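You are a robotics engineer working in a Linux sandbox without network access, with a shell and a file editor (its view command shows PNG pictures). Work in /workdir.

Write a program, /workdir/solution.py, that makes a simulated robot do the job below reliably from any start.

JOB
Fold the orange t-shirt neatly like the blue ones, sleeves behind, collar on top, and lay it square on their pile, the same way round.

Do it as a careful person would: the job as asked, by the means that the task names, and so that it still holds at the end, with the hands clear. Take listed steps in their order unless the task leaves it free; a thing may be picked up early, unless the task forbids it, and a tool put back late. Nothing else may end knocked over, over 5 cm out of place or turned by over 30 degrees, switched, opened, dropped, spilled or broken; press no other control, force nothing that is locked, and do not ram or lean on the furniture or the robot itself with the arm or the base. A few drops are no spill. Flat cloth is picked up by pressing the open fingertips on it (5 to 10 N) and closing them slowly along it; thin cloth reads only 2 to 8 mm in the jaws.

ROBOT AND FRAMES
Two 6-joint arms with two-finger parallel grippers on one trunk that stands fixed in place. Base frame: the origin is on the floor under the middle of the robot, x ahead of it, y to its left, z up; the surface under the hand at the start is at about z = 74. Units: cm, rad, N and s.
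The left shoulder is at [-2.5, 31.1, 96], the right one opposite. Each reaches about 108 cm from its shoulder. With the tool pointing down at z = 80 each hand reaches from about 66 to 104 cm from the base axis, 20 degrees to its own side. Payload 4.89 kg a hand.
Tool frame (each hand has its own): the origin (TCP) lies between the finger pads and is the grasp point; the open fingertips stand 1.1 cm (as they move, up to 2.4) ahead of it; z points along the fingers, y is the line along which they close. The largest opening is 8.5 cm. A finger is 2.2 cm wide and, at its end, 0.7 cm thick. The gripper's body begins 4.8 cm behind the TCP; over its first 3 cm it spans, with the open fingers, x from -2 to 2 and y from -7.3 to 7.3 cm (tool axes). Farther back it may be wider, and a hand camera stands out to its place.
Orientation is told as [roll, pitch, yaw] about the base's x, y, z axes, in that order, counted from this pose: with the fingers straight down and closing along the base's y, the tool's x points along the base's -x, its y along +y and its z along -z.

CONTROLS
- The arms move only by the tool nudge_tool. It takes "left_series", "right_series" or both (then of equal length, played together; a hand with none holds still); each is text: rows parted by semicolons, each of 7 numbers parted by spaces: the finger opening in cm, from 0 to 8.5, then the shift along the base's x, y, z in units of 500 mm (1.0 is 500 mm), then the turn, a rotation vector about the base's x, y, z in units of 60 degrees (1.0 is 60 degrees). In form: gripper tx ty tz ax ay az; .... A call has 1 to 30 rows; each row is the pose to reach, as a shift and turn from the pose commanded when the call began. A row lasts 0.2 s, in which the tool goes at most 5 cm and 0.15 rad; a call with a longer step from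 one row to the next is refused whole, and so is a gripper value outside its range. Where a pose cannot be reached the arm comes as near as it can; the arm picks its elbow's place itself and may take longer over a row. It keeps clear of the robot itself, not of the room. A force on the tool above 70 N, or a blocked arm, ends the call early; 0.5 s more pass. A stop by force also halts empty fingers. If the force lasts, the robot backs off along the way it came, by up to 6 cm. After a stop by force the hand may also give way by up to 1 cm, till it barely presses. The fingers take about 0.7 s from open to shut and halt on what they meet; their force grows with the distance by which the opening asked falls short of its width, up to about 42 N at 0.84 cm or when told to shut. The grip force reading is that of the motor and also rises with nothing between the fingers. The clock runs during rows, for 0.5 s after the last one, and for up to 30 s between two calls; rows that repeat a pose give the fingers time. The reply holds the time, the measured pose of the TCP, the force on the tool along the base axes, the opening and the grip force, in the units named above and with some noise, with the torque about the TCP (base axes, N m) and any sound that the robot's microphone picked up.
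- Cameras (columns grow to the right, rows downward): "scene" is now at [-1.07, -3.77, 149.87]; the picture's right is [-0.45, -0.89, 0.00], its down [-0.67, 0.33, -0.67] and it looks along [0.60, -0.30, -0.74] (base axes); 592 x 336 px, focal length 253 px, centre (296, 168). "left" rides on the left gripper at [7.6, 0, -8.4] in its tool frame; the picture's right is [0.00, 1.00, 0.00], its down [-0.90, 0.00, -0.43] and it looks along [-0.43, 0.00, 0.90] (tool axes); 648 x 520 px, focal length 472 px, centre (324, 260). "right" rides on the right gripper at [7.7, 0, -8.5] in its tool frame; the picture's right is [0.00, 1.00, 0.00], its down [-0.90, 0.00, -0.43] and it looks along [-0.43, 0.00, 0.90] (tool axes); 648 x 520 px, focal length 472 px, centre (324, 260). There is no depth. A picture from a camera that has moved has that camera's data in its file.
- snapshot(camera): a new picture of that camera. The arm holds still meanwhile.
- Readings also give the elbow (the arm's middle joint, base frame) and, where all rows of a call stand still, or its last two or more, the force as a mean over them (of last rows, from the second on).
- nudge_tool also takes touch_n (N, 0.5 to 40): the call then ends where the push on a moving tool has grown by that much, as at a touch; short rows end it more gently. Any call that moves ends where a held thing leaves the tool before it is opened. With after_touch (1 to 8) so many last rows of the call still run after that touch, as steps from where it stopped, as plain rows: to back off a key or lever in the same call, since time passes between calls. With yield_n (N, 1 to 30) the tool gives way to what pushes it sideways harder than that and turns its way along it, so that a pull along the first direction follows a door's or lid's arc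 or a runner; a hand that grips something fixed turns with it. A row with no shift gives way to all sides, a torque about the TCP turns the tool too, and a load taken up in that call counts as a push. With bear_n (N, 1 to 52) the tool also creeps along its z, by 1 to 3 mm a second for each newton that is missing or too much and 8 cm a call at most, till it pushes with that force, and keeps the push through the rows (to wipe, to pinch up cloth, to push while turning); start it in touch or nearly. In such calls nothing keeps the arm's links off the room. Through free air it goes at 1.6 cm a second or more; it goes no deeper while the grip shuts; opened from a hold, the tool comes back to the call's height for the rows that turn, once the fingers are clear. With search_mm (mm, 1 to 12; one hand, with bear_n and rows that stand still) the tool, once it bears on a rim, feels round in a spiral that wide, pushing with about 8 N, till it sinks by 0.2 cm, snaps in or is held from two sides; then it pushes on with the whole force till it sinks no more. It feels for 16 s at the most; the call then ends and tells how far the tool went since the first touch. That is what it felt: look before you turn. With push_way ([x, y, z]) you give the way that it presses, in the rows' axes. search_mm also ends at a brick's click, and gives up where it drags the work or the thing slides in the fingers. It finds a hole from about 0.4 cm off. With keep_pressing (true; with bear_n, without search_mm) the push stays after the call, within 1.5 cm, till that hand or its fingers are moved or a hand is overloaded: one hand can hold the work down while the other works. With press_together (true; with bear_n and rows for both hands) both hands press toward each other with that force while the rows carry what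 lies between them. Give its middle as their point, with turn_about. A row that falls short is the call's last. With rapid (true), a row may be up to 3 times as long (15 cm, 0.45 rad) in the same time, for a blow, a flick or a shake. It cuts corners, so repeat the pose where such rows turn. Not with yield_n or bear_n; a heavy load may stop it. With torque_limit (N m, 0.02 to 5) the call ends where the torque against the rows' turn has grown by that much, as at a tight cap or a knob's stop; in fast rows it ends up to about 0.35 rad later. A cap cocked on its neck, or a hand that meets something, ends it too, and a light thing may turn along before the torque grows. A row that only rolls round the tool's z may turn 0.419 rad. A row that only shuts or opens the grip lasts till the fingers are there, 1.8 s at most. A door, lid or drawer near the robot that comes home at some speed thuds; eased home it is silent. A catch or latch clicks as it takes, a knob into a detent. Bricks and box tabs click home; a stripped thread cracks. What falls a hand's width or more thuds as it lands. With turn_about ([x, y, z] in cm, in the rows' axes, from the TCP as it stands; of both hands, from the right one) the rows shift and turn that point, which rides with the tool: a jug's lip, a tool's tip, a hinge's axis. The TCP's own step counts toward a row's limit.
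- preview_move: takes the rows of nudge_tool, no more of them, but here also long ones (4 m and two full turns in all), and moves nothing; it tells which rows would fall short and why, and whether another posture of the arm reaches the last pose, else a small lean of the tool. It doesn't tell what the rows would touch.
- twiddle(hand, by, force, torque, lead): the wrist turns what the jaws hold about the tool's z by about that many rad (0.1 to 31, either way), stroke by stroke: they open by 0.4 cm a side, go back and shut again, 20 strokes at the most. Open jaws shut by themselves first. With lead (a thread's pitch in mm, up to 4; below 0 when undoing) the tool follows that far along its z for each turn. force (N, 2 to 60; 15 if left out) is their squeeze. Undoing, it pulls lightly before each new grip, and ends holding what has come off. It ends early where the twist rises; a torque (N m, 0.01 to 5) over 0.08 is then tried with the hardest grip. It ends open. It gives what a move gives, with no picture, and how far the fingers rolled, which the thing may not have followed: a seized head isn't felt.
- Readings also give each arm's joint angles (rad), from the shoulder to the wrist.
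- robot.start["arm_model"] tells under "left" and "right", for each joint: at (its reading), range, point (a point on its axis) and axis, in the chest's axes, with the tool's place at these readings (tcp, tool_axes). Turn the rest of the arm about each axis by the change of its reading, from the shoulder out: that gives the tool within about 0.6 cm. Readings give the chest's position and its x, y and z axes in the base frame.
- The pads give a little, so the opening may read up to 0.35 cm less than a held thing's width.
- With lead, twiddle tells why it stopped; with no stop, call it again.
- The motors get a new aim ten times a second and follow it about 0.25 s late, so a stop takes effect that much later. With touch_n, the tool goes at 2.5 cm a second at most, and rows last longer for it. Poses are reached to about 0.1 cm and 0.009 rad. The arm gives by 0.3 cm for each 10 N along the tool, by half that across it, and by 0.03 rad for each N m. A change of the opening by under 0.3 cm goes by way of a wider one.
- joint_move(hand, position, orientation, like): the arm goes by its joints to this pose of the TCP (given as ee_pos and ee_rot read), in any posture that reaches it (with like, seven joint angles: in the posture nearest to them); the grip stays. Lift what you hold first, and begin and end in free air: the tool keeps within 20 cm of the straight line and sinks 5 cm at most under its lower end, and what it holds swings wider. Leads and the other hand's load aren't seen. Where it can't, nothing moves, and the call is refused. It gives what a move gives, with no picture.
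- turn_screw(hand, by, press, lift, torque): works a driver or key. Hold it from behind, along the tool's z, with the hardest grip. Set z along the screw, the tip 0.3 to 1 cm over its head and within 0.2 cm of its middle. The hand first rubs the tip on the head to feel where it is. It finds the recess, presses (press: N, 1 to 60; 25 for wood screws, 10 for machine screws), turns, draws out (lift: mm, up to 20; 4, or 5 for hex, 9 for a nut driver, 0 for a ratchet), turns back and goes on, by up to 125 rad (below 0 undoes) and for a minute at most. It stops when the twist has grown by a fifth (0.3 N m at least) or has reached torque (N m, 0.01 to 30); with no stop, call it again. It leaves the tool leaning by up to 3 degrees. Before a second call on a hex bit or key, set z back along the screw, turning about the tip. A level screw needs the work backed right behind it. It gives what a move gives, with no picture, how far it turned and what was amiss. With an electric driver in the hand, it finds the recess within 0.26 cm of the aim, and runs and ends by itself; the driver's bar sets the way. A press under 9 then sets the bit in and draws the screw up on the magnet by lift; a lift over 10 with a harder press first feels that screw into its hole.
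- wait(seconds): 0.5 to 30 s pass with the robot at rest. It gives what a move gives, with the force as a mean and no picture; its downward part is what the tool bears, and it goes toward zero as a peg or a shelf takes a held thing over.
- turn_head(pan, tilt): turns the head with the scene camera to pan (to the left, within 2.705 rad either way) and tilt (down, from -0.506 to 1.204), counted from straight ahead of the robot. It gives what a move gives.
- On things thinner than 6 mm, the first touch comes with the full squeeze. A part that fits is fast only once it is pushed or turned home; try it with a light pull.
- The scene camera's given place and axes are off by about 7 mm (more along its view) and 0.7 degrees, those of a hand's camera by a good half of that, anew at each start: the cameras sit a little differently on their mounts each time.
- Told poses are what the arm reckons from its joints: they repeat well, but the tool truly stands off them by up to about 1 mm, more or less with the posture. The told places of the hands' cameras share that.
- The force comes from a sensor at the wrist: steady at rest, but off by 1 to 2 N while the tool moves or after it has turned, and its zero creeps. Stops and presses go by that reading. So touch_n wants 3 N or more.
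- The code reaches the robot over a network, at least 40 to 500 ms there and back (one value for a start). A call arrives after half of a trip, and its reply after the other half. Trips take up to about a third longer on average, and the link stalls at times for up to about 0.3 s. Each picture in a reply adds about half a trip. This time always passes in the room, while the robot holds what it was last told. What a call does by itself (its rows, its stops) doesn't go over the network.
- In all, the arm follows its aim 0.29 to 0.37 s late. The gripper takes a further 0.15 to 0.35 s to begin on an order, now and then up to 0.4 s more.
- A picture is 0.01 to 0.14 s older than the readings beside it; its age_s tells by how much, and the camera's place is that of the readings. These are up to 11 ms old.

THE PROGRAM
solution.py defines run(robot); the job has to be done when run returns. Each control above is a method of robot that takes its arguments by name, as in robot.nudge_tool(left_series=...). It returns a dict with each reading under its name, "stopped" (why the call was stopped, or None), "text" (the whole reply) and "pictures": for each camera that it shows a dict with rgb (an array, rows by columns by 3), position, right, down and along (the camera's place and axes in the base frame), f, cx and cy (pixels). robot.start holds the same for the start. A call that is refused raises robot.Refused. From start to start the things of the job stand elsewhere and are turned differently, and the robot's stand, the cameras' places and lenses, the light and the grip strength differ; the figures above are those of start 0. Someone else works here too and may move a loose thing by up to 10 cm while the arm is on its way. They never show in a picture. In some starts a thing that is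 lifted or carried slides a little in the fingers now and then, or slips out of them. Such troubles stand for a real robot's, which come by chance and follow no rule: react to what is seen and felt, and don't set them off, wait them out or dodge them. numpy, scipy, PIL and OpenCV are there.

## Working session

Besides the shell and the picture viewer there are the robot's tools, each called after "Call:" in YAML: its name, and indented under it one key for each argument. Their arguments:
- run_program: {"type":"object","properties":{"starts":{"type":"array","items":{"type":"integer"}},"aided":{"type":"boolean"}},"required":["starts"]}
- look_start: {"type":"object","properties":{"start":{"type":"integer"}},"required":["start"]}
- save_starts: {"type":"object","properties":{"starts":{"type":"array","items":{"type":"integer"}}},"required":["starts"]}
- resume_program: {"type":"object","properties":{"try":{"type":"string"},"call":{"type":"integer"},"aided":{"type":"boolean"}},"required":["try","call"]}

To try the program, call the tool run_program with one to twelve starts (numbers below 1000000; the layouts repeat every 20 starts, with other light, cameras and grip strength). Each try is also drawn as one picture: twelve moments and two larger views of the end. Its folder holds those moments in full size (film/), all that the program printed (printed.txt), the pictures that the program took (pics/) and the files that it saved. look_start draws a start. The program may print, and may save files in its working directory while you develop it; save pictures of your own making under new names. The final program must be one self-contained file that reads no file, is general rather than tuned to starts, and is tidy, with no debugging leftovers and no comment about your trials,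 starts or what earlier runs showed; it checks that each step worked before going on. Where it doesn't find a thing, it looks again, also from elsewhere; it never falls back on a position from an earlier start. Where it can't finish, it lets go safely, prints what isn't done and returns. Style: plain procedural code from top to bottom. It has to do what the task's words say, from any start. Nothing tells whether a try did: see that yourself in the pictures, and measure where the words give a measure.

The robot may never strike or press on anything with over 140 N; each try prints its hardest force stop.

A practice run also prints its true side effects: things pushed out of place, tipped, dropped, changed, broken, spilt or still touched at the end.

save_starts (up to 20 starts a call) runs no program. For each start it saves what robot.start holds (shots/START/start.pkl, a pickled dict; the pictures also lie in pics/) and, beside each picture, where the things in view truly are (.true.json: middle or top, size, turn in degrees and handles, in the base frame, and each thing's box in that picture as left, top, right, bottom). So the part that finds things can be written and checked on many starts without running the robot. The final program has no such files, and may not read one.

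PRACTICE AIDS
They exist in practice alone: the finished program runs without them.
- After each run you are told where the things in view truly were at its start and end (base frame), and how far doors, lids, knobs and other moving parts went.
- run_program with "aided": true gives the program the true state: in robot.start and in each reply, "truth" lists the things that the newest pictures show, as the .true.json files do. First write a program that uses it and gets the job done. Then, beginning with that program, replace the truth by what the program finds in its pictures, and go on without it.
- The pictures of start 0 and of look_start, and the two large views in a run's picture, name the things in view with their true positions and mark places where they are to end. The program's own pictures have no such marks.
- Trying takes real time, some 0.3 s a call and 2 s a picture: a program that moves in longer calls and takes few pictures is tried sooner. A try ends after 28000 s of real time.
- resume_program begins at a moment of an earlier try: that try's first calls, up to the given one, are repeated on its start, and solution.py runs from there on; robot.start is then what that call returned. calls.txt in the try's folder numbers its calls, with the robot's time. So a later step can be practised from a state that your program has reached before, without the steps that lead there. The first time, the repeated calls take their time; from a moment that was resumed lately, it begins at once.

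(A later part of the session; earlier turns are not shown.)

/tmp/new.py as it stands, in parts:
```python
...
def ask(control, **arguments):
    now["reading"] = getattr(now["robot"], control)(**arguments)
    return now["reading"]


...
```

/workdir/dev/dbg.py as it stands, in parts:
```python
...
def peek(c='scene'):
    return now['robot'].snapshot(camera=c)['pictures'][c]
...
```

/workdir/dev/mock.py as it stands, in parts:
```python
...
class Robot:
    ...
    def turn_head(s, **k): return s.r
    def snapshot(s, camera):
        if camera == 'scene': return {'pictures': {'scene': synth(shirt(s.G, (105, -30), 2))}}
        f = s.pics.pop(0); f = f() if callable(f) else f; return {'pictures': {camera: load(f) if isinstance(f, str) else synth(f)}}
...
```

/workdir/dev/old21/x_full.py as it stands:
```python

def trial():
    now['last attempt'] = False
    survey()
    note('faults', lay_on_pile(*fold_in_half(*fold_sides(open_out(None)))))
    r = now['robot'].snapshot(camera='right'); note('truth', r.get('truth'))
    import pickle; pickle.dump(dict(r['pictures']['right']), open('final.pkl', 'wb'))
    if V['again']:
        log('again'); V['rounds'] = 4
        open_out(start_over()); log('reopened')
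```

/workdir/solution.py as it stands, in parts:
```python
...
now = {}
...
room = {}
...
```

```bash
cd /workdir; cat solution.py | sed -n 521,1020p
```

```text
def beyond(faults, leeway):
    return ", ".join(fault for fault, amount in faults.items() if amount > leeway)


def insist(faults, leeway=0):
    """Give this attempt up over any fault beyond the leeway, unless it is the last attempt."""
    if beyond(faults, leeway) and not now["last attempt"]:
        raise Trouble(beyond(faults, leeway))


# ---------------------------------------------------------------- opening the shirt out

def pair(centre, angle, span, height, yaws, lean=0):
    """Poses of both hands, the left one toward this angle from the centre and the right one leaning toward it."""
    left, right = (centre + SIDE[hand] * span / 2 * way(angle) for hand in HANDS)
    tip, turn = above(right, height), leaning(lean, angle) * yawed(yaws[1])
    return {"left": pose("left", left, height, yaws[0]), "right": (tip, within_reach("right", tip, turn), None)}


def together(*stations, **options):
    travel({hand: [station[hand] for station in stations] for hand in HANDS}, **options)


def take_tip(border, toward, beside):
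    """Pinch the shirt with the right hand, so far beside the tip that sticks out most, or most toward a heading."""
    centre = middle(border)
    distance = np.linalg.norm(border - centre, axis=1)
    spots = border + 3.5 * (centre - border) / distance[:, None]
    on_pile = depth_in(room["pile"], spots)
    awkward = (spots[:, 0] < max(room["front"] + 3, 28)) | (abs(on_pile) < 4) | (depth_in(room["rag"], spots) > -6)
    score = (distance if toward is None else border @ way(toward)) - 100 * awkward
    best = max((score.argmax() + np.array([1, -1]) * beside * PLAN_SCALE) % len(border), key=score.item)
    pinch({"right": (spots[best], heading(centre - spots[best]) + 90, 20)}, opening=7,
          surface=0.2 + PILE_TOP * (on_pile[best] > 0), even=True)
    check_hold("right")


def lay_out_diagonally():
    """Trail the held shirt over the table, take its far end in the left hand, and lay it down stretched."""
    front, left = room["front"], room["left"]
    x = front + 22
    travel({"right": [pose("right", (50, -30), 40, 30, least=30), pose("right", (x, left - 4), 80.5, 30, least=55),
                      pose("right", (x, left - 29.5), 65.3, 15, least=45), pose("right", (x, left - 55), 48, 0, least=30)],
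            "left": [parked()] * 3 + [pose("left", (x - 5, left - 1), 30, -60)]})
    check_hold("right")
    tail = seen(outline(plan_view(picture_from("left")), "orange", least=20), "the shirt's end")
    tip = farthest(tail, (0, 1))
    if tip[1] < left - 36:
        raise Trouble("the shirt hangs doubled up")
    inward = heading(tail[abs(np.linalg.norm(tail - tip, axis=1) - 5) < 0.5].mean(0) - tip)
    pinch({"left": (tip + 4 * way(inward), inward + 90, -80)}, opening=6, surface=0.2, even=True)
    check_hold(*HANDS)
    x = front + np.clip(108 - from_left_arm((front + 25, left - 42)), 0, 5)
    travel({"left": [pose("left", (x + 12, left - 6), 34, -80), pose("left", (x, left + 4), 48, -70)],
            "right": [pose("right", (x + 12, left - 58), 48, 20), pose("right", (x, left - 62), 48, 45)]})
    y = left + 8.5 - stretch(8, 3)
    travel({"left": [pose("left", (x + 4, left + 7), 39, -70), pose("left", (x + 47, left + 6), 15, -70),
                     pose("left", (x + 45, left - 14), 7, -70)],
            "right": [pose("right", (x + 4, y), 39, 45), pose("right", (x + 47, y), 4, 45)]})
    let_go({"left": 90, "right": -90})


def raise_hands():
    """Lift the hands clear, only one of them still holding cloth; gives that hand, if any."""
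    holding = "right" if holds("right") else "left" if holds("left") else None
    travel({hand: [shifted(hand, [0, 0, 0.5], None if hand == holding else 6.0)] for hand in HANDS}, rest=4)
    travel({hand: [shifted(hand, [0, 0, max(0, TABLE + 20 - tip_of(hand)[2])])] for hand in HANDS})
    return holding


def put_down():
    """Lay whatever is held in the free middle of the table and raise the hands; gives the way to its free end."""
    hand = raise_hands()
    if hand is None:
        return None
    front, left = room["front"], room["left"]
    first, last = np.array([min(front + 43, 70), left - 12]), np.array([max(front + 14, 42), left - 38])
    yaw = -15 - 45 * SIDE[hand]
    travel({"left": [parked()]} if hand == "right" else {"right": [pose("right", (38, left - 78), 50, 0)]})
    travel({hand: [pose(hand, last + [6, 0], 50, yaw, least=30), pose(hand, first, 70, yaw, least=45),
                   pose(hand, (first + 2 * last) / 3, 34, yaw), pose(hand, last, 16, yaw), pose(hand, last, 7, yaw)]})
    let_go({hand: 90 * SIDE[hand]}, 6)
    return heading(first - last)


def open_out(toward):
    """Lay the shirt face down with its neck and shoulders flat; gives the collar's place and the way it faces.

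    Laid out diagonally, it has a free sleeve nearest to the robot. Taking it by that shoulder turns it over.
    """
    beside = 0
    for rounds_left in range(6, -1, -1):
        if not holds("right"):
            view, border = overview("orange")
            *collar, misfit = find_collar(border)
            if misfit < 0.5 and abs(wrap(collar[1] + 145)) < 25 and not faces_up(view, border, collar):
                return collar
        if not rounds_left:
            raise Trouble("the shirt does not open out")
        try:
            if not holds("right"):
                take_tip(border, toward, beside)
            lay_out_diagonally()
            toward, beside = 180, 9
        except Trouble as trouble:
            print("Opening the shirt again:", trouble)
            toward, beside = put_down(), 0


# ---------------------------------------------------------------- folding

def shoulder_edge(across):
    return np.interp(abs(across), HALF_SHIRT[:7, 1], HALF_SHIRT[:7, 0])


def strip_place():
    """Where the long strip is to lie, as far out and aslant as the left arm allows: its collar and the way that faces."""
    for angle, out in [(52, out) for out in range(5, 0, -1)] + [(angle, 0) for angle in range(52, 91)]:
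        u, v = axes(angle)
        x = max(room["front"] + 2, 33) + 65 * u[0] - 14 * v[0] + out
        edge = polyline(np.array([(-40, 14), (-3, 14), (0, 8), (0, -8)])) @ axes(angle) + [x, 0]
        y = max(y for y in np.arange(-40, -3, 0.5) + room["left"] if cKDTree(room["rag"]).query(edge + [0, y])[0].min() > 2.5)
        if from_left_arm(np.array([x, y]) - 6 * u - 14 * v) < 106.5 and not (out and x > room["shelf"] + 3):
            break
    return np.array([x, y]), angle


def take_shoulders(collar, line):
    """Pinch the shoulders, the left hand this far from the middle; again, deeper, where a hold is thin or slips."""
    # Far out, the left hand leans and so grips short of its fingertips.
    short = 0.12 * max(0, from_left_arm(on(collar, -6, -line)) - 90)
    empty, lift = {"left": short - line - 0.5, "right": 20}, np.array([0.7, 0.7, 3.5])
    for bite, aside, least in ((3.4, 0, 0.18), (4, 0, 0.18), (4.4, -0.5, 0.16), (4.8, 0.5, 0.08)):
        pinch({hand: (on(collar, shoulder_edge(across) - 65 - bite, across + aside), collar[1] + 180, -60)
               for hand, across in empty.items()}, opening=2 * bite - 2)
        travel({hand: [shifted(hand, lift)] for hand in empty}, touch_n=25)
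        empty = {hand: across for hand, across in empty.items() if not holds(hand, least)}
        if not empty:
            break
        travel({hand: [shifted(hand, -0.7 * lift)] for hand in empty})
        let_go({hand: collar[1] for hand in empty})
    check_hold(*HANDS)


def hang_by_fold_line(collar, line):
    """End with the left hand at the shoulder and the right hand at the hem, this far from the shirt's middle."""
    take_shoulders(collar, line)
    x, y = max(room["front"] + 3, 37), room["left"] - 15

    def held_at(ahead, height, least=0):
        return {"left": pose("left", (x + ahead, y), height, -150, least=least),
                "right": pose("right", (x + ahead, y - 19.7 - line), height - 2, -90, least=least)}

    lifted = {"left": pose("left", tip_of("left")[:2] + 2.3, 15, -110), "right": shifted("right", [2.3, 2.3, 11.5])}
    together(lifted, held_at(8, 55), held_at(0, 68), rest=4)
    check_hold(*HANDS)
    together(held_at(10, 57, 10), held_at(28, 42, 25), held_at(48, 24, 30), step=3.5)
    travel({"right": [shifted("right", by, 8.5) for by in ([1, 0, 0.5], [2, 0, 1], [2.5, 0, 2], [0, 0, 5])]
            + [pose("right", (x + 5, y - 15), 42, 0)]})
    hem = find_hem(seen(outline(plan_view(picture_from("right")), "orange"), "the hem"))
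    insist({"the hem does not lie open": 30 - hem[2]})
    # A thin hold may be the front layer alone.
    for depth, opening in ((3.1, 5), (4, 5.5)):
        if not holds("right", 0.28):
            travel({"right": [shifted("right", [0, 0, 0.3], opening)]}, rest=3)
            pinch({"right": (on(hem, depth, line), hem[1] + 85, 0)}, opening=opening, even=True)
    check_hold(*HANDS)
    return [{"left": pose("left", (x + 40, y), 38, -150, least=30), "right": pose("right", (x + 6, y - 14), 14, 10)},
            pair(np.array([x + 18, y - 13]), 40, 52, 42, (-50, 40))]


def fold_sides(collar):
    """Lower the shirt, hung from one fold line, in a zigzag that puts both sides under; gives its box and outline."""
    width = pile_box()[3]
    line, top, roll = width / 2 - 2.1, width - 2.7, 40
    lift = hang_by_fold_line(collar, line)
    length = shoulder_edge(line) - 3
    place, angle = strip_place()
    end = on((place, angle), (length + 2.8) / 2 - 65, line + 1)

    def held_at(across, height, span, roll=0):
        poses = pair(on((end, angle), 0, across), angle, span, height, (angle - 90, angle))
        taper = -TAPER * min(across, 0) / top * np.r_[way(angle + 90), -1]
        return {"left": (poses["left"][0], leaning(roll, angle - 90) * poses["left"][1], None),
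                "right": (poses["right"][0] + taper, *poses["right"][1:])}

    together(*lift, held_at(3.5, 52, length - 2))
    taut = max(stretch(4.5, 3.5), length + 3)
    # A snap throws off a sleeve that has come to lie over the fold line.
    together(held_at(3.5, 52, taut - 12), rest=1)
    together(held_at(3.5, 52, taut - 0.7), step=14, rest=4, rapid=True)
    check_hold(*HANDS)
    span = min(taut - 0.6, length + 6)
    together(held_at(2.3 - top, top + 4.2, span), held_at(-1.2 - top, top, span), step=2.5)
    together(held_at(-10.5, 15, span - 1, roll / 2), held_at(0, 2.5, span - 2.5, roll), step=2.5)
    check_hold(*HANDS)
    steps = {"left": [(0.1, 0), (0.3, 0), (1.0, -0.6), (2, -1), (3.5, -1), (4.5, 0), (4.5, 10)],
             "right": [(0.1, 0), (0.2, 0), (0.3, 0), (0.4, 0), (1.0, 0.5), (2, 2), (2, 10)]}
    travel({hand: [shifted(hand, np.r_[SIDE[hand] * out * way(angle), up], 4) for out, up in steps[hand]] for hand in HANDS})
    view = overview("orange", 1.0)[0]
    box, border = shirt_in(view, angle)
    insist(faults_of(view, box, border, 67.5, width - 1.6), leeway=2.5)
    return box, border


def fold_in_half(box, border):
    """Lift the strip at its middle and tuck the hem's half under; gives the folded shirt's box and outline."""
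    # The crease is set a little aslant, as towing the shirt by a corner shears it the other way.
    angle, length = box[1] + 1.5, pile_box()[2] + 1
    box = (box[0], angle, *box[2:])
    local, line = within(box, border), box[2] / 2 - length
    edges = local[abs(local[:, 0] - line) < 1.5, 1]
    spots = {"left": on(box, line, edges.max() - 2.3), "right": on(box, line, edges.min() + 2.3)}
    centre, span = (spots["left"] + spots["right"]) / 2, np.ptp(edges) - 4.1
    # On a narrow strip the right hand leans, to keep its wrist off the left arm.
    lean = np.clip(2.5 * (22 - span), 0, 10)

    def held_at(along, height, across=0):
        return pair(on((centre, angle), along, across), angle + 90, span, height, (angle - 90,) * 2, lean)

    together({"left": pose("left", spots["left"] + [6, 22], 18, angle - 90), "right": held_at(0, 18)["right"]})
    pinch({hand: (spots[hand], angle, angle - 90) for hand in HANDS}, opening=6, surface=0.4, even=True,
          lean=(lean, angle + 90))
    check_hold(*HANDS)
    for end in range(-2, 5):
        x, y = spots["left"] + end * way(angle)
        if x > 39 + 0.3 * max(0, -50 - y) and from_left_arm((x, y)) < 107:
            break
    together(held_at(15, 21, -2.7), held_at(end + 41.5, 23, -2.7), held_at(end + 13, 18), held_at(end + 4.5, 10),
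             held_at(end, 2.5), step=3)
    check_hold(*HANDS)
    steps = [(0.2, 0, 0), (0.5, 0, 0), (1, 0, 0), (1.5, 0.2, 0), (1.5, 2, 0), (1.5, 4, 0), (0, 4, 7)]
    travel({hand: [shifted(hand, np.r_[-out * way(angle), up] - back * pointing(pose_of(hand)[1]), 4.5)
                   for out, back, up in steps] for hand in HANDS})
    view = plan_view(look_down_at(centre + (end + length / 2 - 2) * way(angle), angle - 10), 1.8)
    box, border = shirt_in(view, angle)
    insist(faults_of(view, box, border, *folded_size()), leeway=1.3)
    return box, border


# ---------------------------------------------------------------- onto the pile

def corner_of(border, angle, span):
    """The outline's far left corner, seen along this heading, from its edges within this span of it."""
    local = border @ axes(angle).T
    return local[abs(local - local[local.sum(1).argmax()]).max(1) < span].max(0) @ axes(angle)


def towing_spot(box, border, inside):
    """A point this far inside the folded shirt's near right corner."""
    return corner_of(border, box[1] + 180, 6) + inside * way(box[1] + 40)


def towing_path(hitch, box, goal):
    """The way of the hitch that tows the shirt to a goal box, its headings on the way, and the last steering angle.

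    The shirt follows its corner like a trailer whose axle lies a little beyond its middle. While its rear climbs
    the pile, it trails to one side.
    """
    diagonal = heading(within(box, hitch))
    axle = 1.3 * np.linalg.norm(hitch - box[0])

    def curve(first, last, length):
        steering = np.linspace(first, last, 24)
        turns = np.degrees(np.sin(np.radians(steering)) * length / 24 / axle)
        angles = box[1] + np.cumsum(turns)
        aside = np.interp(np.linspace(length, 0, 24), [18, 24], [8.5, 0])
        return hitch + np.cumsum(way(angles - turns / 2 + diagonal - aside + steering).T, 0) * length / 24, angles

    def misfit(guess):
        path, angles = curve(*guess)
        centre = carried(box[0], (hitch, box[1]), (path[-1], angles[-1]))
        return np.r_[centre - goal[0], 0.3 * (angles[-1] - goal[1]), 0.008 * guess[:2]]

    best = least_squares(misfit, [-10, -10, 1 + np.linalg.norm(goal[0] - box[0])], bounds=([-40, -40, 0], [40, 40, 200])).x
    return *curve(*best), best[1]


def swung(box, spot, turn):
    """Where the pile goes when a finger that presses on this spot turns it."""
    pivot = box[0] - 270 * (spot - box[0]) / np.sum((spot - box[0]) ** 2)
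    return (carried(box[0], (pivot, 0), (pivot, turn)), box[1] + turn, *box[2:])


def swing_plan(box, border):
    """The spot on the pile and the least turn that allow a gentle tow and leave room round the shirt."""
    pile, plans = pile_box(), []
    for across in (0, 5, 10):
        spot = on(pile, pile[2] / 2 - 4 - across / 8, across)
        for turn in range(0, 56, 2):
            goal = swung(pile, spot, turn)
            gaps = (abs(within(goal, np.r_[border, [towing_spot(box, border, -2)]])) - np.array(goal[2:]) / 2).max(1)
            if turn and (gaps.min() < 1.5 or gaps[-1] < 3.5):
                break
            excess = max(0, -5 - towing_path(towing_spot(box, border, 3.1), box, goal)[2])
            plans.append((excess + 1.5 * across - 0.01 * turn, tuple(spot), turn))
            if not excess:
                break
    _, spot, turn = min(plans)
    return np.array(spot), turn


def turn_pile_toward(box, border):
    """Press on the pile near its collar and draw that end toward the folded shirt."""
    look_at_pile()
    pile = pile_box()
    room.setdefault("home", pile)
    spot, turn = swing_plan(box, border)
    if turn < 4:
        return
    travel({"right": [pose("right", spot, height, 0, 0.0) for height in (14, PILE_TOP + 1)]}, rest=2)
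    zero = force_zero("right")
    travel({"right": [pose("right", spot, PILE_TOP - 0.2, 0)]})
    spots = [carried(spot, pile, swung(pile, spot, part)) for part in np.arange(-6, turn + 6, 2).clip(0, turn + 1)]
    play({"right": [pose("right", point, PILE_TOP - 0.2, 0, 0.0) for point in spots]}, bear_n=float(np.clip(9 + zero, 1, 40)))
    travel({"right": [shifted("right", [0, 0, 10])]})
    room["pile"] = carried(room["pile"], pile, swung(pile, spot, turn))
    look_at_pile()


def towed_heading(hitch, angle, tail):
    """Look down at the towed shirt's trailing corner, which lay at tail from the hitch, and tell its heading by that."""
    expected = on((hitch, angle), *tail)
    tip, turn = above(expected + [1, 4], 36), leaning(38, -100) * yawed(80)
    tip[0] = min(tip[0], 78)
    while extension("left", tip, pointing(turn)) > REACH:
        tip[1] += 1
    travel({"left": [(tip, turn, 8.5)]})
    picture = picture_from("left")
    border = outline(plan_view(picture, 2), "orange")
    found = angle
    for _ in range(0 if border is None else 3):
        found = angle + wrap(heading(corner_of(border, found, 18) - hitch) - heading(tail) - angle)
    return found if abs(found - angle) < 12 else angle


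def tow(box, border, lift):
    """Take the folded shirt by its near right corner and draw it, that corner raised, on to the pile."""
    for inside in (4.9, 6.2):
        if not holds("right"):
            spot, hitch = towing_spot(box, border, inside), towing_spot(box, border, inside - 1.8)
            surface = 0.4 + PILE_TOP * (depth_in(room["pile"], [spot])[0] > 0)
            pinch({"right": (spot, box[1] + 35, -10)}, opening=inside + 1.1, surface=surface, lean=(12, box[1] + 35))
    check_hold("right")
    tail = within((hitch, box[1]), corner_of(border, box[1], 18))
    poses = [shifted("right", [0, 0, 4])]
    for stop in (32, 20, 10, 0):
        path, angles, _ = towing_path(hitch, box, pile_box())
        path[:, 1] = np.maximum(path[:, 1], room["wall"] + 7)
        to_go = np.linalg.norm(path - path[-1], axis=1)
        if stop and to_go[0] < stop + 4:
            continue
        heights = np.interp(to_go, [0, 1.5, 4.5, 16, 30, 48, 62], [PILE_TOP + 1.5, PILE_TOP + 4, lift, lift, 10.5, 10.5, 5])
        leg = np.flatnonzero(to_go >= stop)[::-max(1, int(50 / (1 + to_go[0])))][::-1]
        travel({"right": poses + [pose("right", path[i], heights[i], angles[i] - 55) for i in leg]})
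        check_hold("right")
        if stop:
            angle = towed_heading(path[leg[-1]], angles[leg[-1]], tail)
            box, hitch, poses = (carried(box[0], (hitch, box[1]), (path[leg[-1]], angle)), angle), path[leg[-1]], []
    let_go({"right": angles[-1] - 145}, 5)


def push_pile_home():
    """Push the pile low on its near or left side, along the line that takes it back to where it stood."""
    pile, home = pile_box(), room["home"]
    shift, turn = home[0] - pile[0], home[1] - pile[1]
    slant = wrap(heading(shift) - pile[1] - turn / 2 + 45) - 45
    side, depth, half = (0, pile[2] / 2, pile[3] / 2) if slant > -45 else (-90, pile[3] / 2, pile[2] / 2)
    slant = np.radians(np.clip(slant - side, -35, 35))
    aside = -(170 * np.radians(turn) / np.linalg.norm(shift) + depth * np.sin(slant)) / np.cos(slant)
    aside = np.clip(aside, 5 - half, half - 5)

    def station(part, gap, height):
        toward = pile[1] + side + part * turn
        spot = on((pile[0] + part * shift, toward), -depth - gap, aside)
        return pose("right", spot, height, toward + 90 if side else toward, 0.0, 28 if side else 0, toward)

    travel({"right": [station(0, 5, 12), station(0, 5, 2), station(0, 4, 0.5)]})
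    travel({"right": [station(part, 1.2, 0.5) for part in (0, 0.3, 0.65, 1)]}, step=1.2)
    travel({"right": [station(1, 3, 0.5), station(1, 6, 12)]})
    room["pile"] = carried(room["pile"], pile, home)


def pile_is_home():
    if "home" not in room:
        return True
    home, pile = room["home"], pile_box()
    return np.linalg.norm(home[0] - pile[0]) < 3 and abs(home[1] - pile[1]) < 10


def restore_pile():
    for _ in range(3):
        if not pile_is_home():
            try:
                push_pile_home()
            except Trouble as trouble:
                print("Pushing the pile back:", trouble)
                travel({"right": [shifted("right", [0, 0, 12])]})
            look_at_pile()


def look_at_result():
    """The shirt's box and outline on the pile, and what is amiss with it."""
    view = plan_view(look_at_pile(), PILE_TOP + 1.5)
    pile, size = pile_box(), folded_size()
    box, border = shirt_in(view, pile[1])
    faults, local = faults_of(view, box, border, *size), within(pile, border)
    overhang = np.r_[local.max(0) - size / 2, -local.min(0) - size / 2]
    faults["the shirt is not square on the pile"] = abs(overhang).max() - NEAT
    return box, border, faults


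def lay_on_pile(box, border):
    """Tow the folded shirt on to the pile, again if it falls short; gives what is amiss in the end."""
    turn_pile_toward(box, border)
    for lift in (12, 15, 17):
        try:
            tow(box, border, lift)
        except Trouble as trouble:
            print("Towing the shirt:", trouble)
            let_go({"right": pile_box()[1] - 145}, 6)
            box, border = shirt_in(plan_view(look_down_at(tip_of("right")[:2] + 18 * way(75), 30), 3), box[1] - 15)
            insist({"the folded shirt has come apart": 0.75 * folded_size().prod() - area(border)})
            continue
        box, border, _ = look_at_result()
        if within(pile_box(), box[0]) @ way(38) < 1.8:
            break
    restore_pile()
    faults = look_at_result()[2]
    insist(faults, leeway=1.5)
    return beyond(faults, 0.5)


# ---------------------------------------------------------------- the job

def start_over():
    """Make ready to open the shirt out anew, dropping it loosely if it is folded; gives the way to its free end."""
    if holds("right") and pile_is_home():
        raise_hands()
        travel({"left": [parked()]})
        return None
    toward = put_down()
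    if toward is None:
        view, border = overview("orange", 1.5)
        if find_print(view, border) is not None or not pile_is_home():
            spots = (border[::10] + middle(border)) / 2
            on_pile = depth_in(room["pile"], spots)
            best = (np.minimum(depth_in(border, spots), 6) + np.minimum(abs(on_pile), 5)
                    + np.minimum(spots[:, 0] - room["front"], 12)).argmax()
            pinch({"right": (spots[best], 90, 0)}, opening=7, surface=1 + PILE_TOP * (on_pile[best] > 0), even=True)
            toward = put_down()
    restore_pile()
    return toward


def attempt():
    """Go through the whole job once; gives what is amiss in the end."""
    toward = None
    if "pile" in room:
        toward = start_over()
    else:
        survey()
    collar = open_out(toward)
    box, border = fold_sides(collar)
    box, border = fold_in_half(box, border)
    return lay_on_pile(box, border)


def run(robot):
    start = robot.start
    now.update(robot=robot, reading=start, opening={hand: 8.5 for hand in HANDS},
               base={hand: np.add(start["chest position"], start["arm_model"][hand]["point"][0]) for hand in HANDS})
    room.clear()
    room["shelf"] = np.inf
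    for attempts_left in range(3, -1, -1):
        now["last attempt"] = not attempts_left or now["reading"]["clock"] > 600
        try:
            amiss = attempt()
            print("The shirt lies folded on the pile" + (f", but {amiss}." if amiss else "."))
            return
        except (Trouble, robot.Refused) as trouble:
            print("This attempt failed:", trouble)
        if now["last attempt"]:
            break
    for tidy_up in (put_down, restore_pile, raise_hands):
        try:
            tidy_up()
        except (Trouble, robot.Refused) as trouble:
            print("Could not tidy up:", trouble)
    print("Not done: the shirt does not lie folded on the pile.")
```

View /workdir/runs/030_start122/film.png

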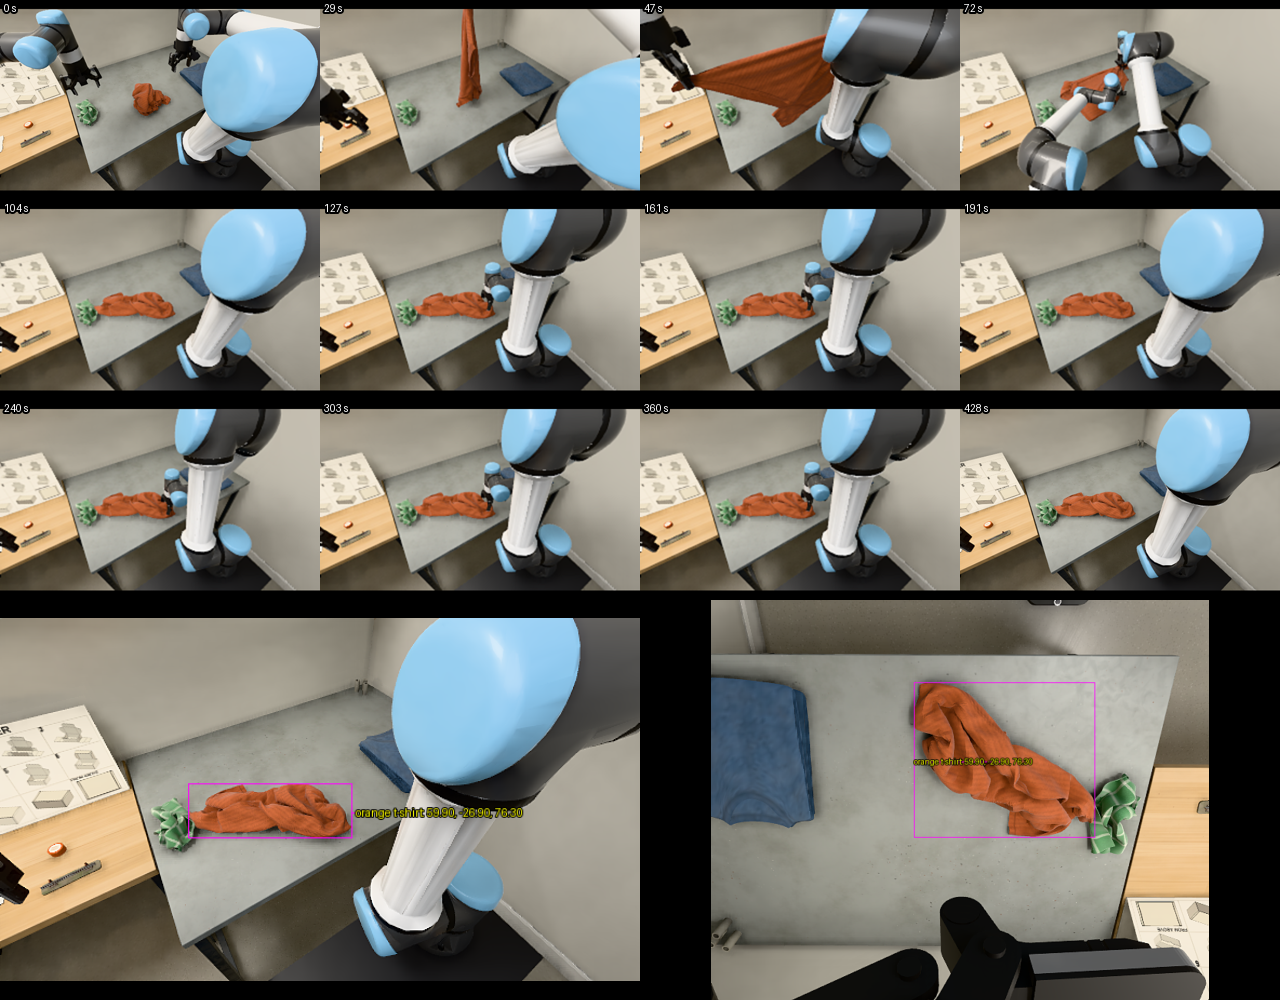

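```bash
cd /workdir; head -50 runs/030_start125/calls.txt; cat dev/res.py; cat dev/build.py; cat dev/x_full.py; cat dev/final.py; ls dev
```

```text
1 2.8 s nudge_tool
2 2.9 s snapshot
3 5.7 s nudge_tool
4 5.8 s snapshot
5 8.6 s nudge_tool
6 8.7 s snapshot
7 13.1 s nudge_tool
8 14.2 s nudge_tool
9 18.0 s nudge_tool
10 25.6 s nudge_tool
11 27.4 s nudge_tool
12 27.5 s snapshot
13 31.5 s nudge_tool
14 32.5 s nudge_tool
15 36.4 s nudge_tool
16 40.8 s nudge_tool
17 43.7 s nudge_tool
18 48.6 s nudge_tool
19 50.6 s nudge_tool
20 54.7 s nudge_tool
21 54.8 s snapshot
22 59.8 s nudge_tool
23 60.9 s nudge_tool
24 64.8 s nudge_tool
25 66.9 s nudge_tool
26 74.0 s nudge_tool
27 79.0 s nudge_tool
28 82.9 s nudge_tool
29 83.0 s snapshot
30 84.6 s nudge_tool
31 87.6 s nudge_tool
32 88.7 s nudge_tool
33 92.6 s nudge_tool
34 97.5 s nudge_tool
35 100.2 s nudge_tool
36 101.5 s nudge_tool
37 103.2 s nudge_tool
38 107.2 s nudge_tool
39 110.9 s nudge_tool
40 113.4 s nudge_tool
41 116.7 s nudge_tool
42 116.7 s snapshot
43 120.7 s nudge_tool
44 123.3 s nudge_tool
45 124.4 s nudge_tool
46 128.2 s nudge_tool
47 134.9 s nudge_tool
48 136.6 s nudge_tool
49 138.9 s nudge_tool
50 142.8 s nudge_tool
"""res.py RUN START trialfile [k=v ...]: builds a solution that goes on from a moment of that try."""
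from tops import *
exec(open('variants.py').read())
run,n=sys.argv[1],int(sys.argv[2]); V.update(VARIANTS.get(n,{})); V.update({a.split('=')[0]:eval(a.split('=')[1]) for a in sys.argv[4:]})
t=''.join(open(f).read() for f in ('p0_head.py','p1_motion.py','p2_vision.py','dbg.py'))+'V = %r\n'%V+''.join(open(f).read() for f in ('p3_steps.py','p4_pile.py'))
H={}; exec(t,H); P=pics(run,n)[1:3]; H['room']['shelf']=1e9; H['travel']=H['log']=lambda *a,**k:None; H['picture_from']=lambda c:load(P.pop(0)); H['now']['base']={'right':np.array([6,-42,96.]),'left':np.array([6,42,96.])}; H['survey']()
R={k:(v[::3].round(1).tolist() if isinstance(v,np.ndarray) else float(v)) for k,v in H['room'].items()}
t+=open(sys.argv[3]).read()+'''
def run(robot):
    now.update(robot=robot, reading=robot.start, base={'left': np.array([6., 42, 96]), 'right': np.array([6., -42, 96])})
    if 'left_ee_pos' not in robot.start: ask('wait', seconds=0.5)
    now['opening'] = {h: (0.0 if now['reading'][h + '_width'] < 2.5 else min(8.5, now['reading'][h + '_width'])) for h in HANDS}
    now['last attempt'] = True
    room.update({k: np.array(v) if isinstance(v, list) else v for k, v in %r.items()})
    try:
        trial()
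    except Exception:
        import traceback
        print(traceback.format_exc()[-600:]); log('trouble'); peek()
'''%R
compile(t,'s','exec'); open('../solution.py','w').write(t)
import pickle,sys
exec(open('variants.py').read())
L={}
for n in VARIANTS:
    s=pickle.load(open('../shots/%d/start.pkl'%n,'rb')); L[n]=[round(float(x),2) for x in list(s['right_ee_pos'])+list(s['left_ee_pos'])]
t=''.join(open(f).read() for f in ('p0_head.py','p1_motion.py','p2_vision.py','dbg.py'))+'LAYOUTS = %r\nV = %r\nVARIANTS = %r\n'%(L,V,VARIANTS)+''.join(open(f).read() for f in ['p3_steps.py','p4_pile.py']+sys.argv[1:])
open('../solution.py','w').write(t); compile(t,'s','exec'); print(sorted(VARIANTS))

real_attempt = attempt
def attempt():
    import pickle, traceback
    try:
        now['last attempt'] = True
        note('faults', real_attempt())
        r = now['robot'].snapshot(camera='right'); note('truth', r.get('truth'))
        pickle.dump(dict(r['pictures']['right']), open('final.pkl', 'wb'))
    except Exception as e:
        note(traceback.format_exc()[-700:]); log('trouble'); peek()
    try:
        if V['again']:
            log('again'); V['rounds'] = 4
            open_out(start_over()); log('reopened')
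    except Exception as e:
        note(traceback.format_exc()[-700:]); log('trouble'); peek()
    return []
import re,sys
exec(open('variants.py').read())
t=''.join(open(f).read().strip('\n')+'\n\n\n' for f in ('p0_head.py','p1_motion.py','p2_vision.py','p3_steps.py','p4_pile.py')).rstrip()+'\n'
t=''.join(l for l in t.splitlines(True) if not re.match(r'\s*(log|note|peek)\(',l))
t=re.sub(r"V\['(\w+)'\]",lambda m:repr(V[m[1]]),t)
compile(t,'s','exec'); open('../solution.py','w').write(t); print(len(t.splitlines()),'lines; longest',max(map(len,t.splitlines())))
build.py
c1.py
c10.py
c2.py
c3.py
c4.py
c5.py
c6.py
c7.py
c8.py
c9.py
dbg.py
e1.py
e2.py
e3.py
e4.py
e5.py
ev.py
ev2.py
final.pkl
final.py
final_022.py
final_027.py
final_030.py
fit1.py
fit2.py
fit3.py
fit4.py
fit5.py
g3.py
geo.py
geo2.py
h1.py
k1.py
layouts.py
lib0.py
lib1.py
m1.py
m2.py
mock.py
old
old19
old20
old21
old22
old23
old28
old29
old_p3_015.py
old_p4_015.py
ov.py
p0_head.py
p1_motion.py
p2_vision.py
p3_steps.py
p4_pile.py
res.py
rooms.pkl
s1.py
s2.py
s3.py
s4.py
sc.py
sh.py
sheet.py
show.py
sub.py
sum.sh
t1.py
t2.py
t3.py
tops.py
v1.py
variants.py
vis.py
w1.py
x_full.py
x_push.py
x_pv.py
x_run.py
x_sl.py
```

```bash
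cd /workdir/dev; cat dbg.py; cat tops.py; cat > /tmp/tr.py <<'E'

def trial():
    r = now['reading']
    print({k: r[k] for k in r if k not in ('pictures', 'text', 'arm_model', 'truth')})
    print({k: v for k, v in room.items() if not isinstance(v, np.ndarray)})
    now['robot'].snapshot(camera='right'); now['robot'].snapshot(camera='left')
    for pan, tilt in ((-0.5, 0.1), (-0.2, 0.0)):
        now['robot'].turn_head(pan=pan, tilt=tilt)
E
python3 res.py 030 122 /tmp/tr.py; grep -n "room.update({k" ../solution.py | cut -c1-250
```

```text
import time
T0 = time.time()
def note(*a):
    with open('log.txt', 'a') as f:
        f.write(' '.join(str(np.round(x, 1).tolist()) if isinstance(x, (np.ndarray, float, np.floating)) else str(x) for x in a) + '\n')
def log(tag, *a):
    r = now['reading']
    note('[%5.0f %5.1f] %-14s' % (time.time() - T0, r['clock'], tag), 'L', tip_of('left'), '%.2f' % r['left_width'], r['left_contact_force'], 'R', tip_of('right'), '%.2f' % r['right_width'], r['right_contact_force'], *a)
def peek(c='scene'):
    return now['robot'].snapshot(camera=c)['pictures'][c]
def layout():
    v = np.r_[now['robot'].start['right_ee_pos'], now['robot'].start['left_ee_pos']]
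    return min(LAYOUTS, key=lambda i: np.linalg.norm(v - LAYOUTS[i]))
def choose_variant():
    if not LAYOUTS: return ""
    V.update(VARIANTS.get(layout(), {})); return '%s %s' % (layout(), VARIANTS.get(layout()))
import sys,glob
from vis import *
def tops(files,out,cols=4,s=4,x=(110,15),y=(20,-100),z=74.4):
    ims=[]
    for f in files:
        im=top(load(f),z,x,y,s); im=np.clip(im*(150/np.percentile(im[im.max(2)>45],75)),0,255).astype('u1'); cv2.putText(im,f.split('runs/')[-1].replace('/pics',''),(30,im.shape[0]-5),0,.45,(0,255,255),1); ims.append(im)
    while len(ims)%cols: ims.append(ims[0]*0)
    Image.fromarray(np.vstack([np.hstack(ims[i:i+cols]) for i in range(0,len(ims),cols)])).save(out)
def crops(items,out,cols=4,s=7,size=(60,60)):
    """items: (file,z); centred on the orange patch"""
    ims=[]
    for f,z in items:
        p=load(f); v=top(p,z,(120,10),(30,-125),2).astype(float); m=(v[...,0]>1.6*v[...,1]+5)&(v[...,0]>2.2*v[...,2])
        r,c=np.nonzero(m); cx,cy=(120-np.median(r)/2,30-np.median(c)/2) if len(r) else (60,-80)
        cx,cy=int(cx),int(cy)
        im=top(p,z,(cx+size[0]//2,cx-size[0]//2),(cy+size[1]//2,cy-size[1]//2),s); im=np.clip(im*(170/np.percentile(im[im.max(2)>45],80)),0,255).astype('u1'); cv2.putText(im,f.split('runs/')[-1].replace('/pics',''),(30,im.shape[0]-5),0,.45,(0,255,255),1); ims.append(im)
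    while len(ims)%cols: ims.append(ims[0]*0)
    Image.fromarray(np.vstack([np.hstack(ims[i:i+cols]) for i in range(0,len(ims),cols)])).save(out)
def pics(run,n,cam='right'): return sorted(glob.glob(f'../runs/{run}_start{n}/pics/*{cam}.png'))
G={}; exec(open('p0_head.py').read()+open('p1_motion.py').read()+open('p2_vision.py').read(),G)
def upright(f,z,near,size=(76,44),s=8):
    p=load(f); view=G['plan_view'](p,z); b=G['outline'](view,'orange'); box=G['fit_box'](b,near)
    a,c=np.meshgrid(np.arange(size[0]/2,-size[0]/2,-1/s),np.arange(size[1]/2,-size[1]/2,-1/s),indexing='ij')
    xy=box[0]+np.stack([a,c],-1)@G['axes'](box[1]); P=np.dstack([xy,np.full(a.shape,74+z)])-p['position']
    d=P@p['along']; im=cv2.remap(p['rgb'],np.float32(P@p['right']/d*p['f']+p['cx']-.5),np.float32(P@p['down']/d*p['f']+p['cy']-.5),cv2.INTER_CUBIC)
    im=np.clip(im*(200/np.percentile(im[...,0],80)),0,255).astype('u1'); h,w=im.shape[:2]
    for k in (-14,0,14): 
        for r in range(0,h,8): cv2.circle(im,(int(w/2+k*s),r),0,(0,255,255),1)
    for k in (-18,18):
        for r in range(0,w,8): cv2.circle(im,(r,int(h/2+k*s)),0,(0,255,255),1)
    cv2.putText(im,f.split('runs/')[-1].split('/')[0]+' %.1f x %.1f  %.0f'%(box[2],box[3],box[1]),(3,12),0,.45,(255,255,0),1); return im
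def grid(ims,out,cols):
    ims=list(ims)
    while len(ims)%cols: ims.append(ims[0]*0)
    Image.fromarray(np.vstack([np.hstack(ims[i:i+cols]) for i in range(0,len(ims),cols)])).save(out)

import pickle,os
_load=load
def load(f): return pickle.load(open(f,'rb')) if f.endswith('.pkl') else _load(f)
def final(run,n):
    f=f'../runs/{run}_start{n}/final.pkl'; return f if os.path.exists(f) else pics(run,n)[-1]
1070:    room.update({k: np.array(v) if isinstance(v, list) else v for k, v in {'shelf': 93.0, 'front': 36.0, 'wall': -114.8, 'left': -3.4000000000000057, 'rag': [[62.4, 3.0], [63.0, 3.0], [63.4, 2.6], [63.4, 2.0], [63.6, 1.4], [63.8, 0.8], [64.0, 0.
```

Call:
resume_program:
  try: "030_start122"
  call: 27
  aided: true

```text
start 122: the program ran to its end; ended at 87 s after 4 calls; force stops 1, the hardest at 187 N; side effects: work tee is still touched; picture: runs/031_start122/film.png
truly, at the start (base frame, cm): orange t-shirt middle [59.8, -34.7, 78.4], its own corners (two of the hem, then the upper outer ends) [[50.4, -35.8, 74.5], [60.9, -32.8, 74.2], [52.1, -47.8, 75.2], [52.8, -28.9, 74.1]], the middle of its top edge [71.0, -37.7, 74.4], 12% lying open; green rag middle [72.7, 2.6, 76.1], its own corners [[73.2, 8.7, 74.2], [64.5, 5.1, 74.2], [80.1, 4.7, 76.4], [82.9, 3.9, 74.1]], 24% lying open
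truly, at the end (base frame, cm): orange t-shirt middle [48.5, -17.7, 97.2], its own corners (two of the hem, then the upper outer ends) [[46.9, -13.0, 74.2], [50.8, -34.2, 75.4], [38.7, -14.7, 87.0], [49.0, -9.8, 109.0]], the middle of its top edge [45.6, -16.8, 123.9], 13% lying open
{'stopped': 'stopped in row 7 (right hand): the force on the tool passed its limit at 187 N (the readings are from after the stop); the commanded pose is now the measured one', 'clock': 83.0, 'left_ee_pos': [47.25, -17.44, 134.97], 'left_ee_rot': [0.341, 0.098, -2.6], 'left_contact_force': [-1.9, -2.1, -1.3], 'left_moment': [0.3, -0.22, 0.25], 'left_width': 0.37, 'left_grip_force': 25.1, 'left_joint angles': [0.782, 0.511, 0.0, 0.492, 1.354, 1.58, -1.838], 'left_elbow': [20.29, 26.91, 133.11], 'right_ee_pos': [45.8, -48.94, 133.84], 'right_ee_rot': [0.007, -0.128, -1.578], 'right_contact_force': [-0.3, 3.4, -0.1], 'right_moment': [-0.4, -0.08, 0.02], 'right_width': 0.0, 'right_grip_force': 0.1, 'right_joint angles': [-0.447, -0.152, 0.0, 1.215, 1.121, 1.681, 1.127], 'right_elbow': [0.5, -38.63, 137.99], "left joints allow a turn about the tool's z of": [1.222, -4.887], "right joints allow a turn about the tool's z of": [1.92, -4.014], 'chest position': [-0.11, 0.21, 96.0], 'chest axes': [[1.0, 0.0, 0.0013], [0.0, 1.0, -0.0025], [-0.0013, 0.0025, 1.0]], 'head pan, tilt': [-0.585, 0.82], 'stops so far': '1, the hardest at 187 N', 'stopped in row 7 (right hand)': 'the force on the tool passed its limit at 187 N (the readings are from after the stop); the commanded pose is now the measured one'}
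{'shelf': 93.0, 'front': 36.0, 'wall': -114.8, 'left': -3.4000000000000057}
```

```bash
cd /workdir; cp dev/final_030.py solution.py; ls runs/031_start122/pics runs/031_start122/film; python3 -c "
from PIL import Image; import glob
fs=sorted(glob.glob('runs/031_start122/pics/*.png'))[-4:]
im=Image.new('RGB',(1296,1040))
for i,f in enumerate(fs): im.paste(Image.open(f),((i%2)*648,(i//2)*520))
im.save('/tmp/a.png')"
```

```text
runs/031_start122/film:
00_0s.png
01_6s.png
02_21s.png
03_29s.png
04_34s.png
05_40s.png
06_53s.png
07_60s.png
08_67s.png
09_72s.png
10_87s.png
11_87s.png

runs/031_start122/pics:
041_right.json
041_right.png
042_left.json
042_left.png
```

View /tmp/a.png

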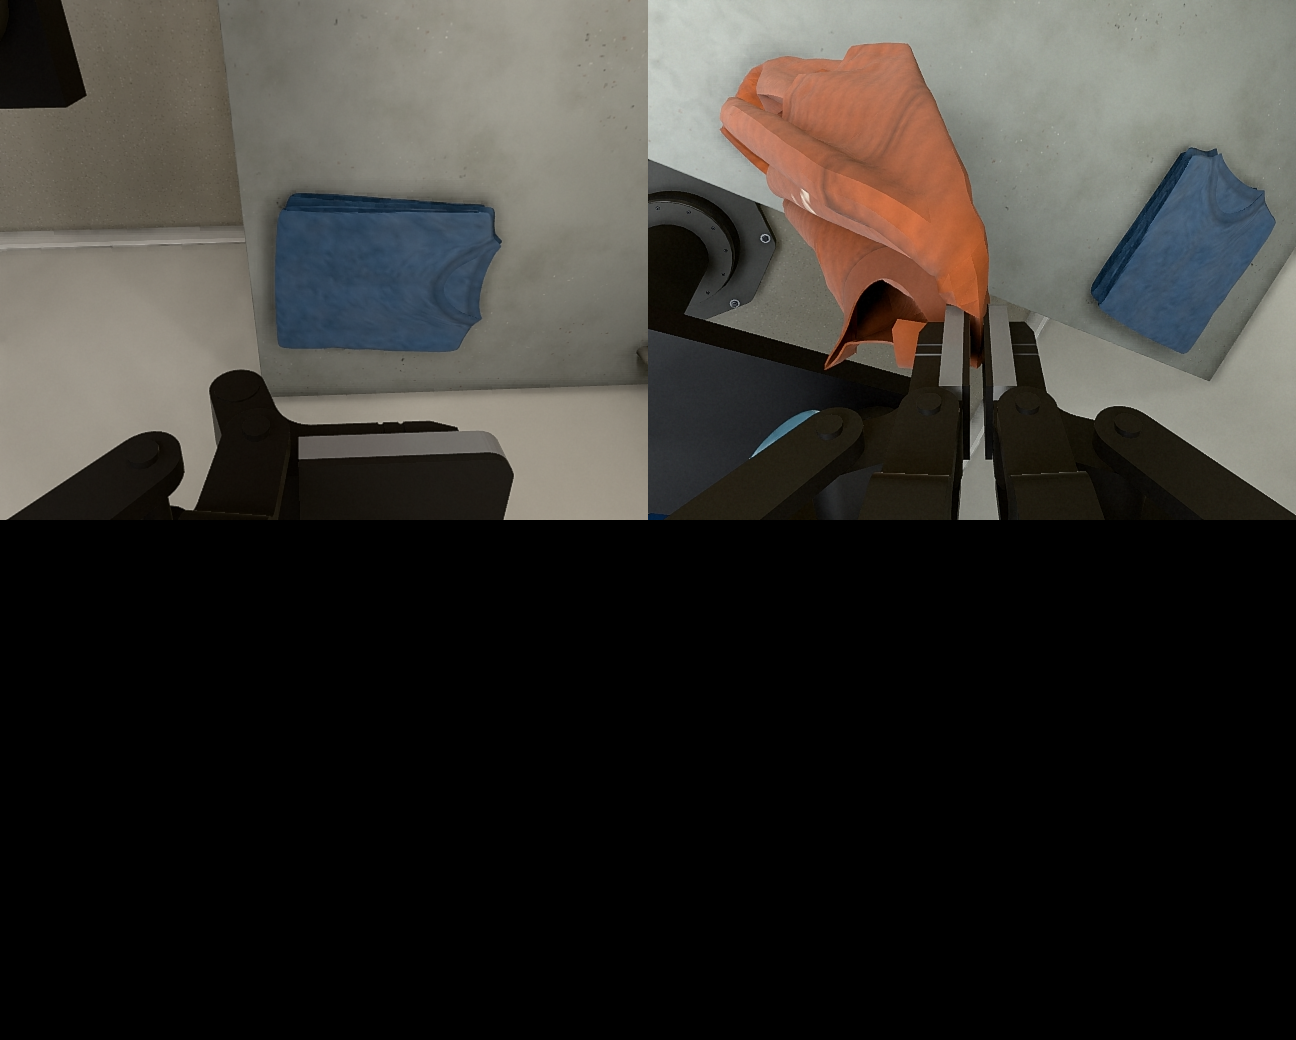

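View /workdir/runs/031_start122/film.png

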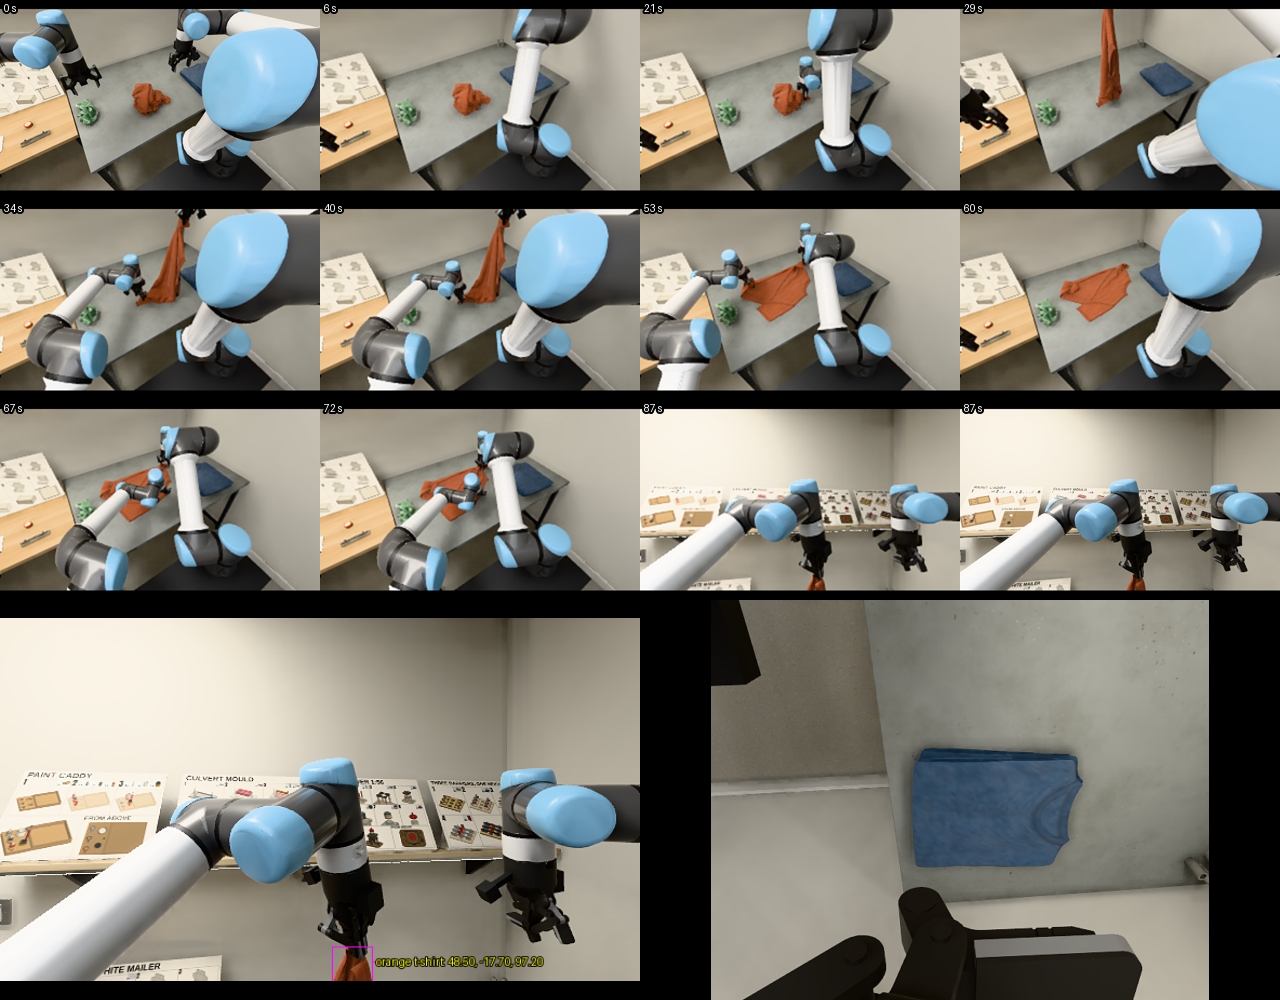

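```bash
cd /workdir/dev; cat > /tmp/tr.py <<'E'

def trial():
    def show():
        r = now['reading']
        print({k: r[k] for k in r if any(s in k for s in ('clock', 'force', 'width', 'moment', 'ee_pos'))})
    show()
    now['robot'].snapshot(camera='right'); now['robot'].snapshot(camera='left'); peek()
    for _ in range(4):
        ask('wait', seconds=0.5); show()
    now['robot'].snapshot(camera='right')
E
python3 res.py 030 122 /tmp/tr.py
```

```text
(no output)
```

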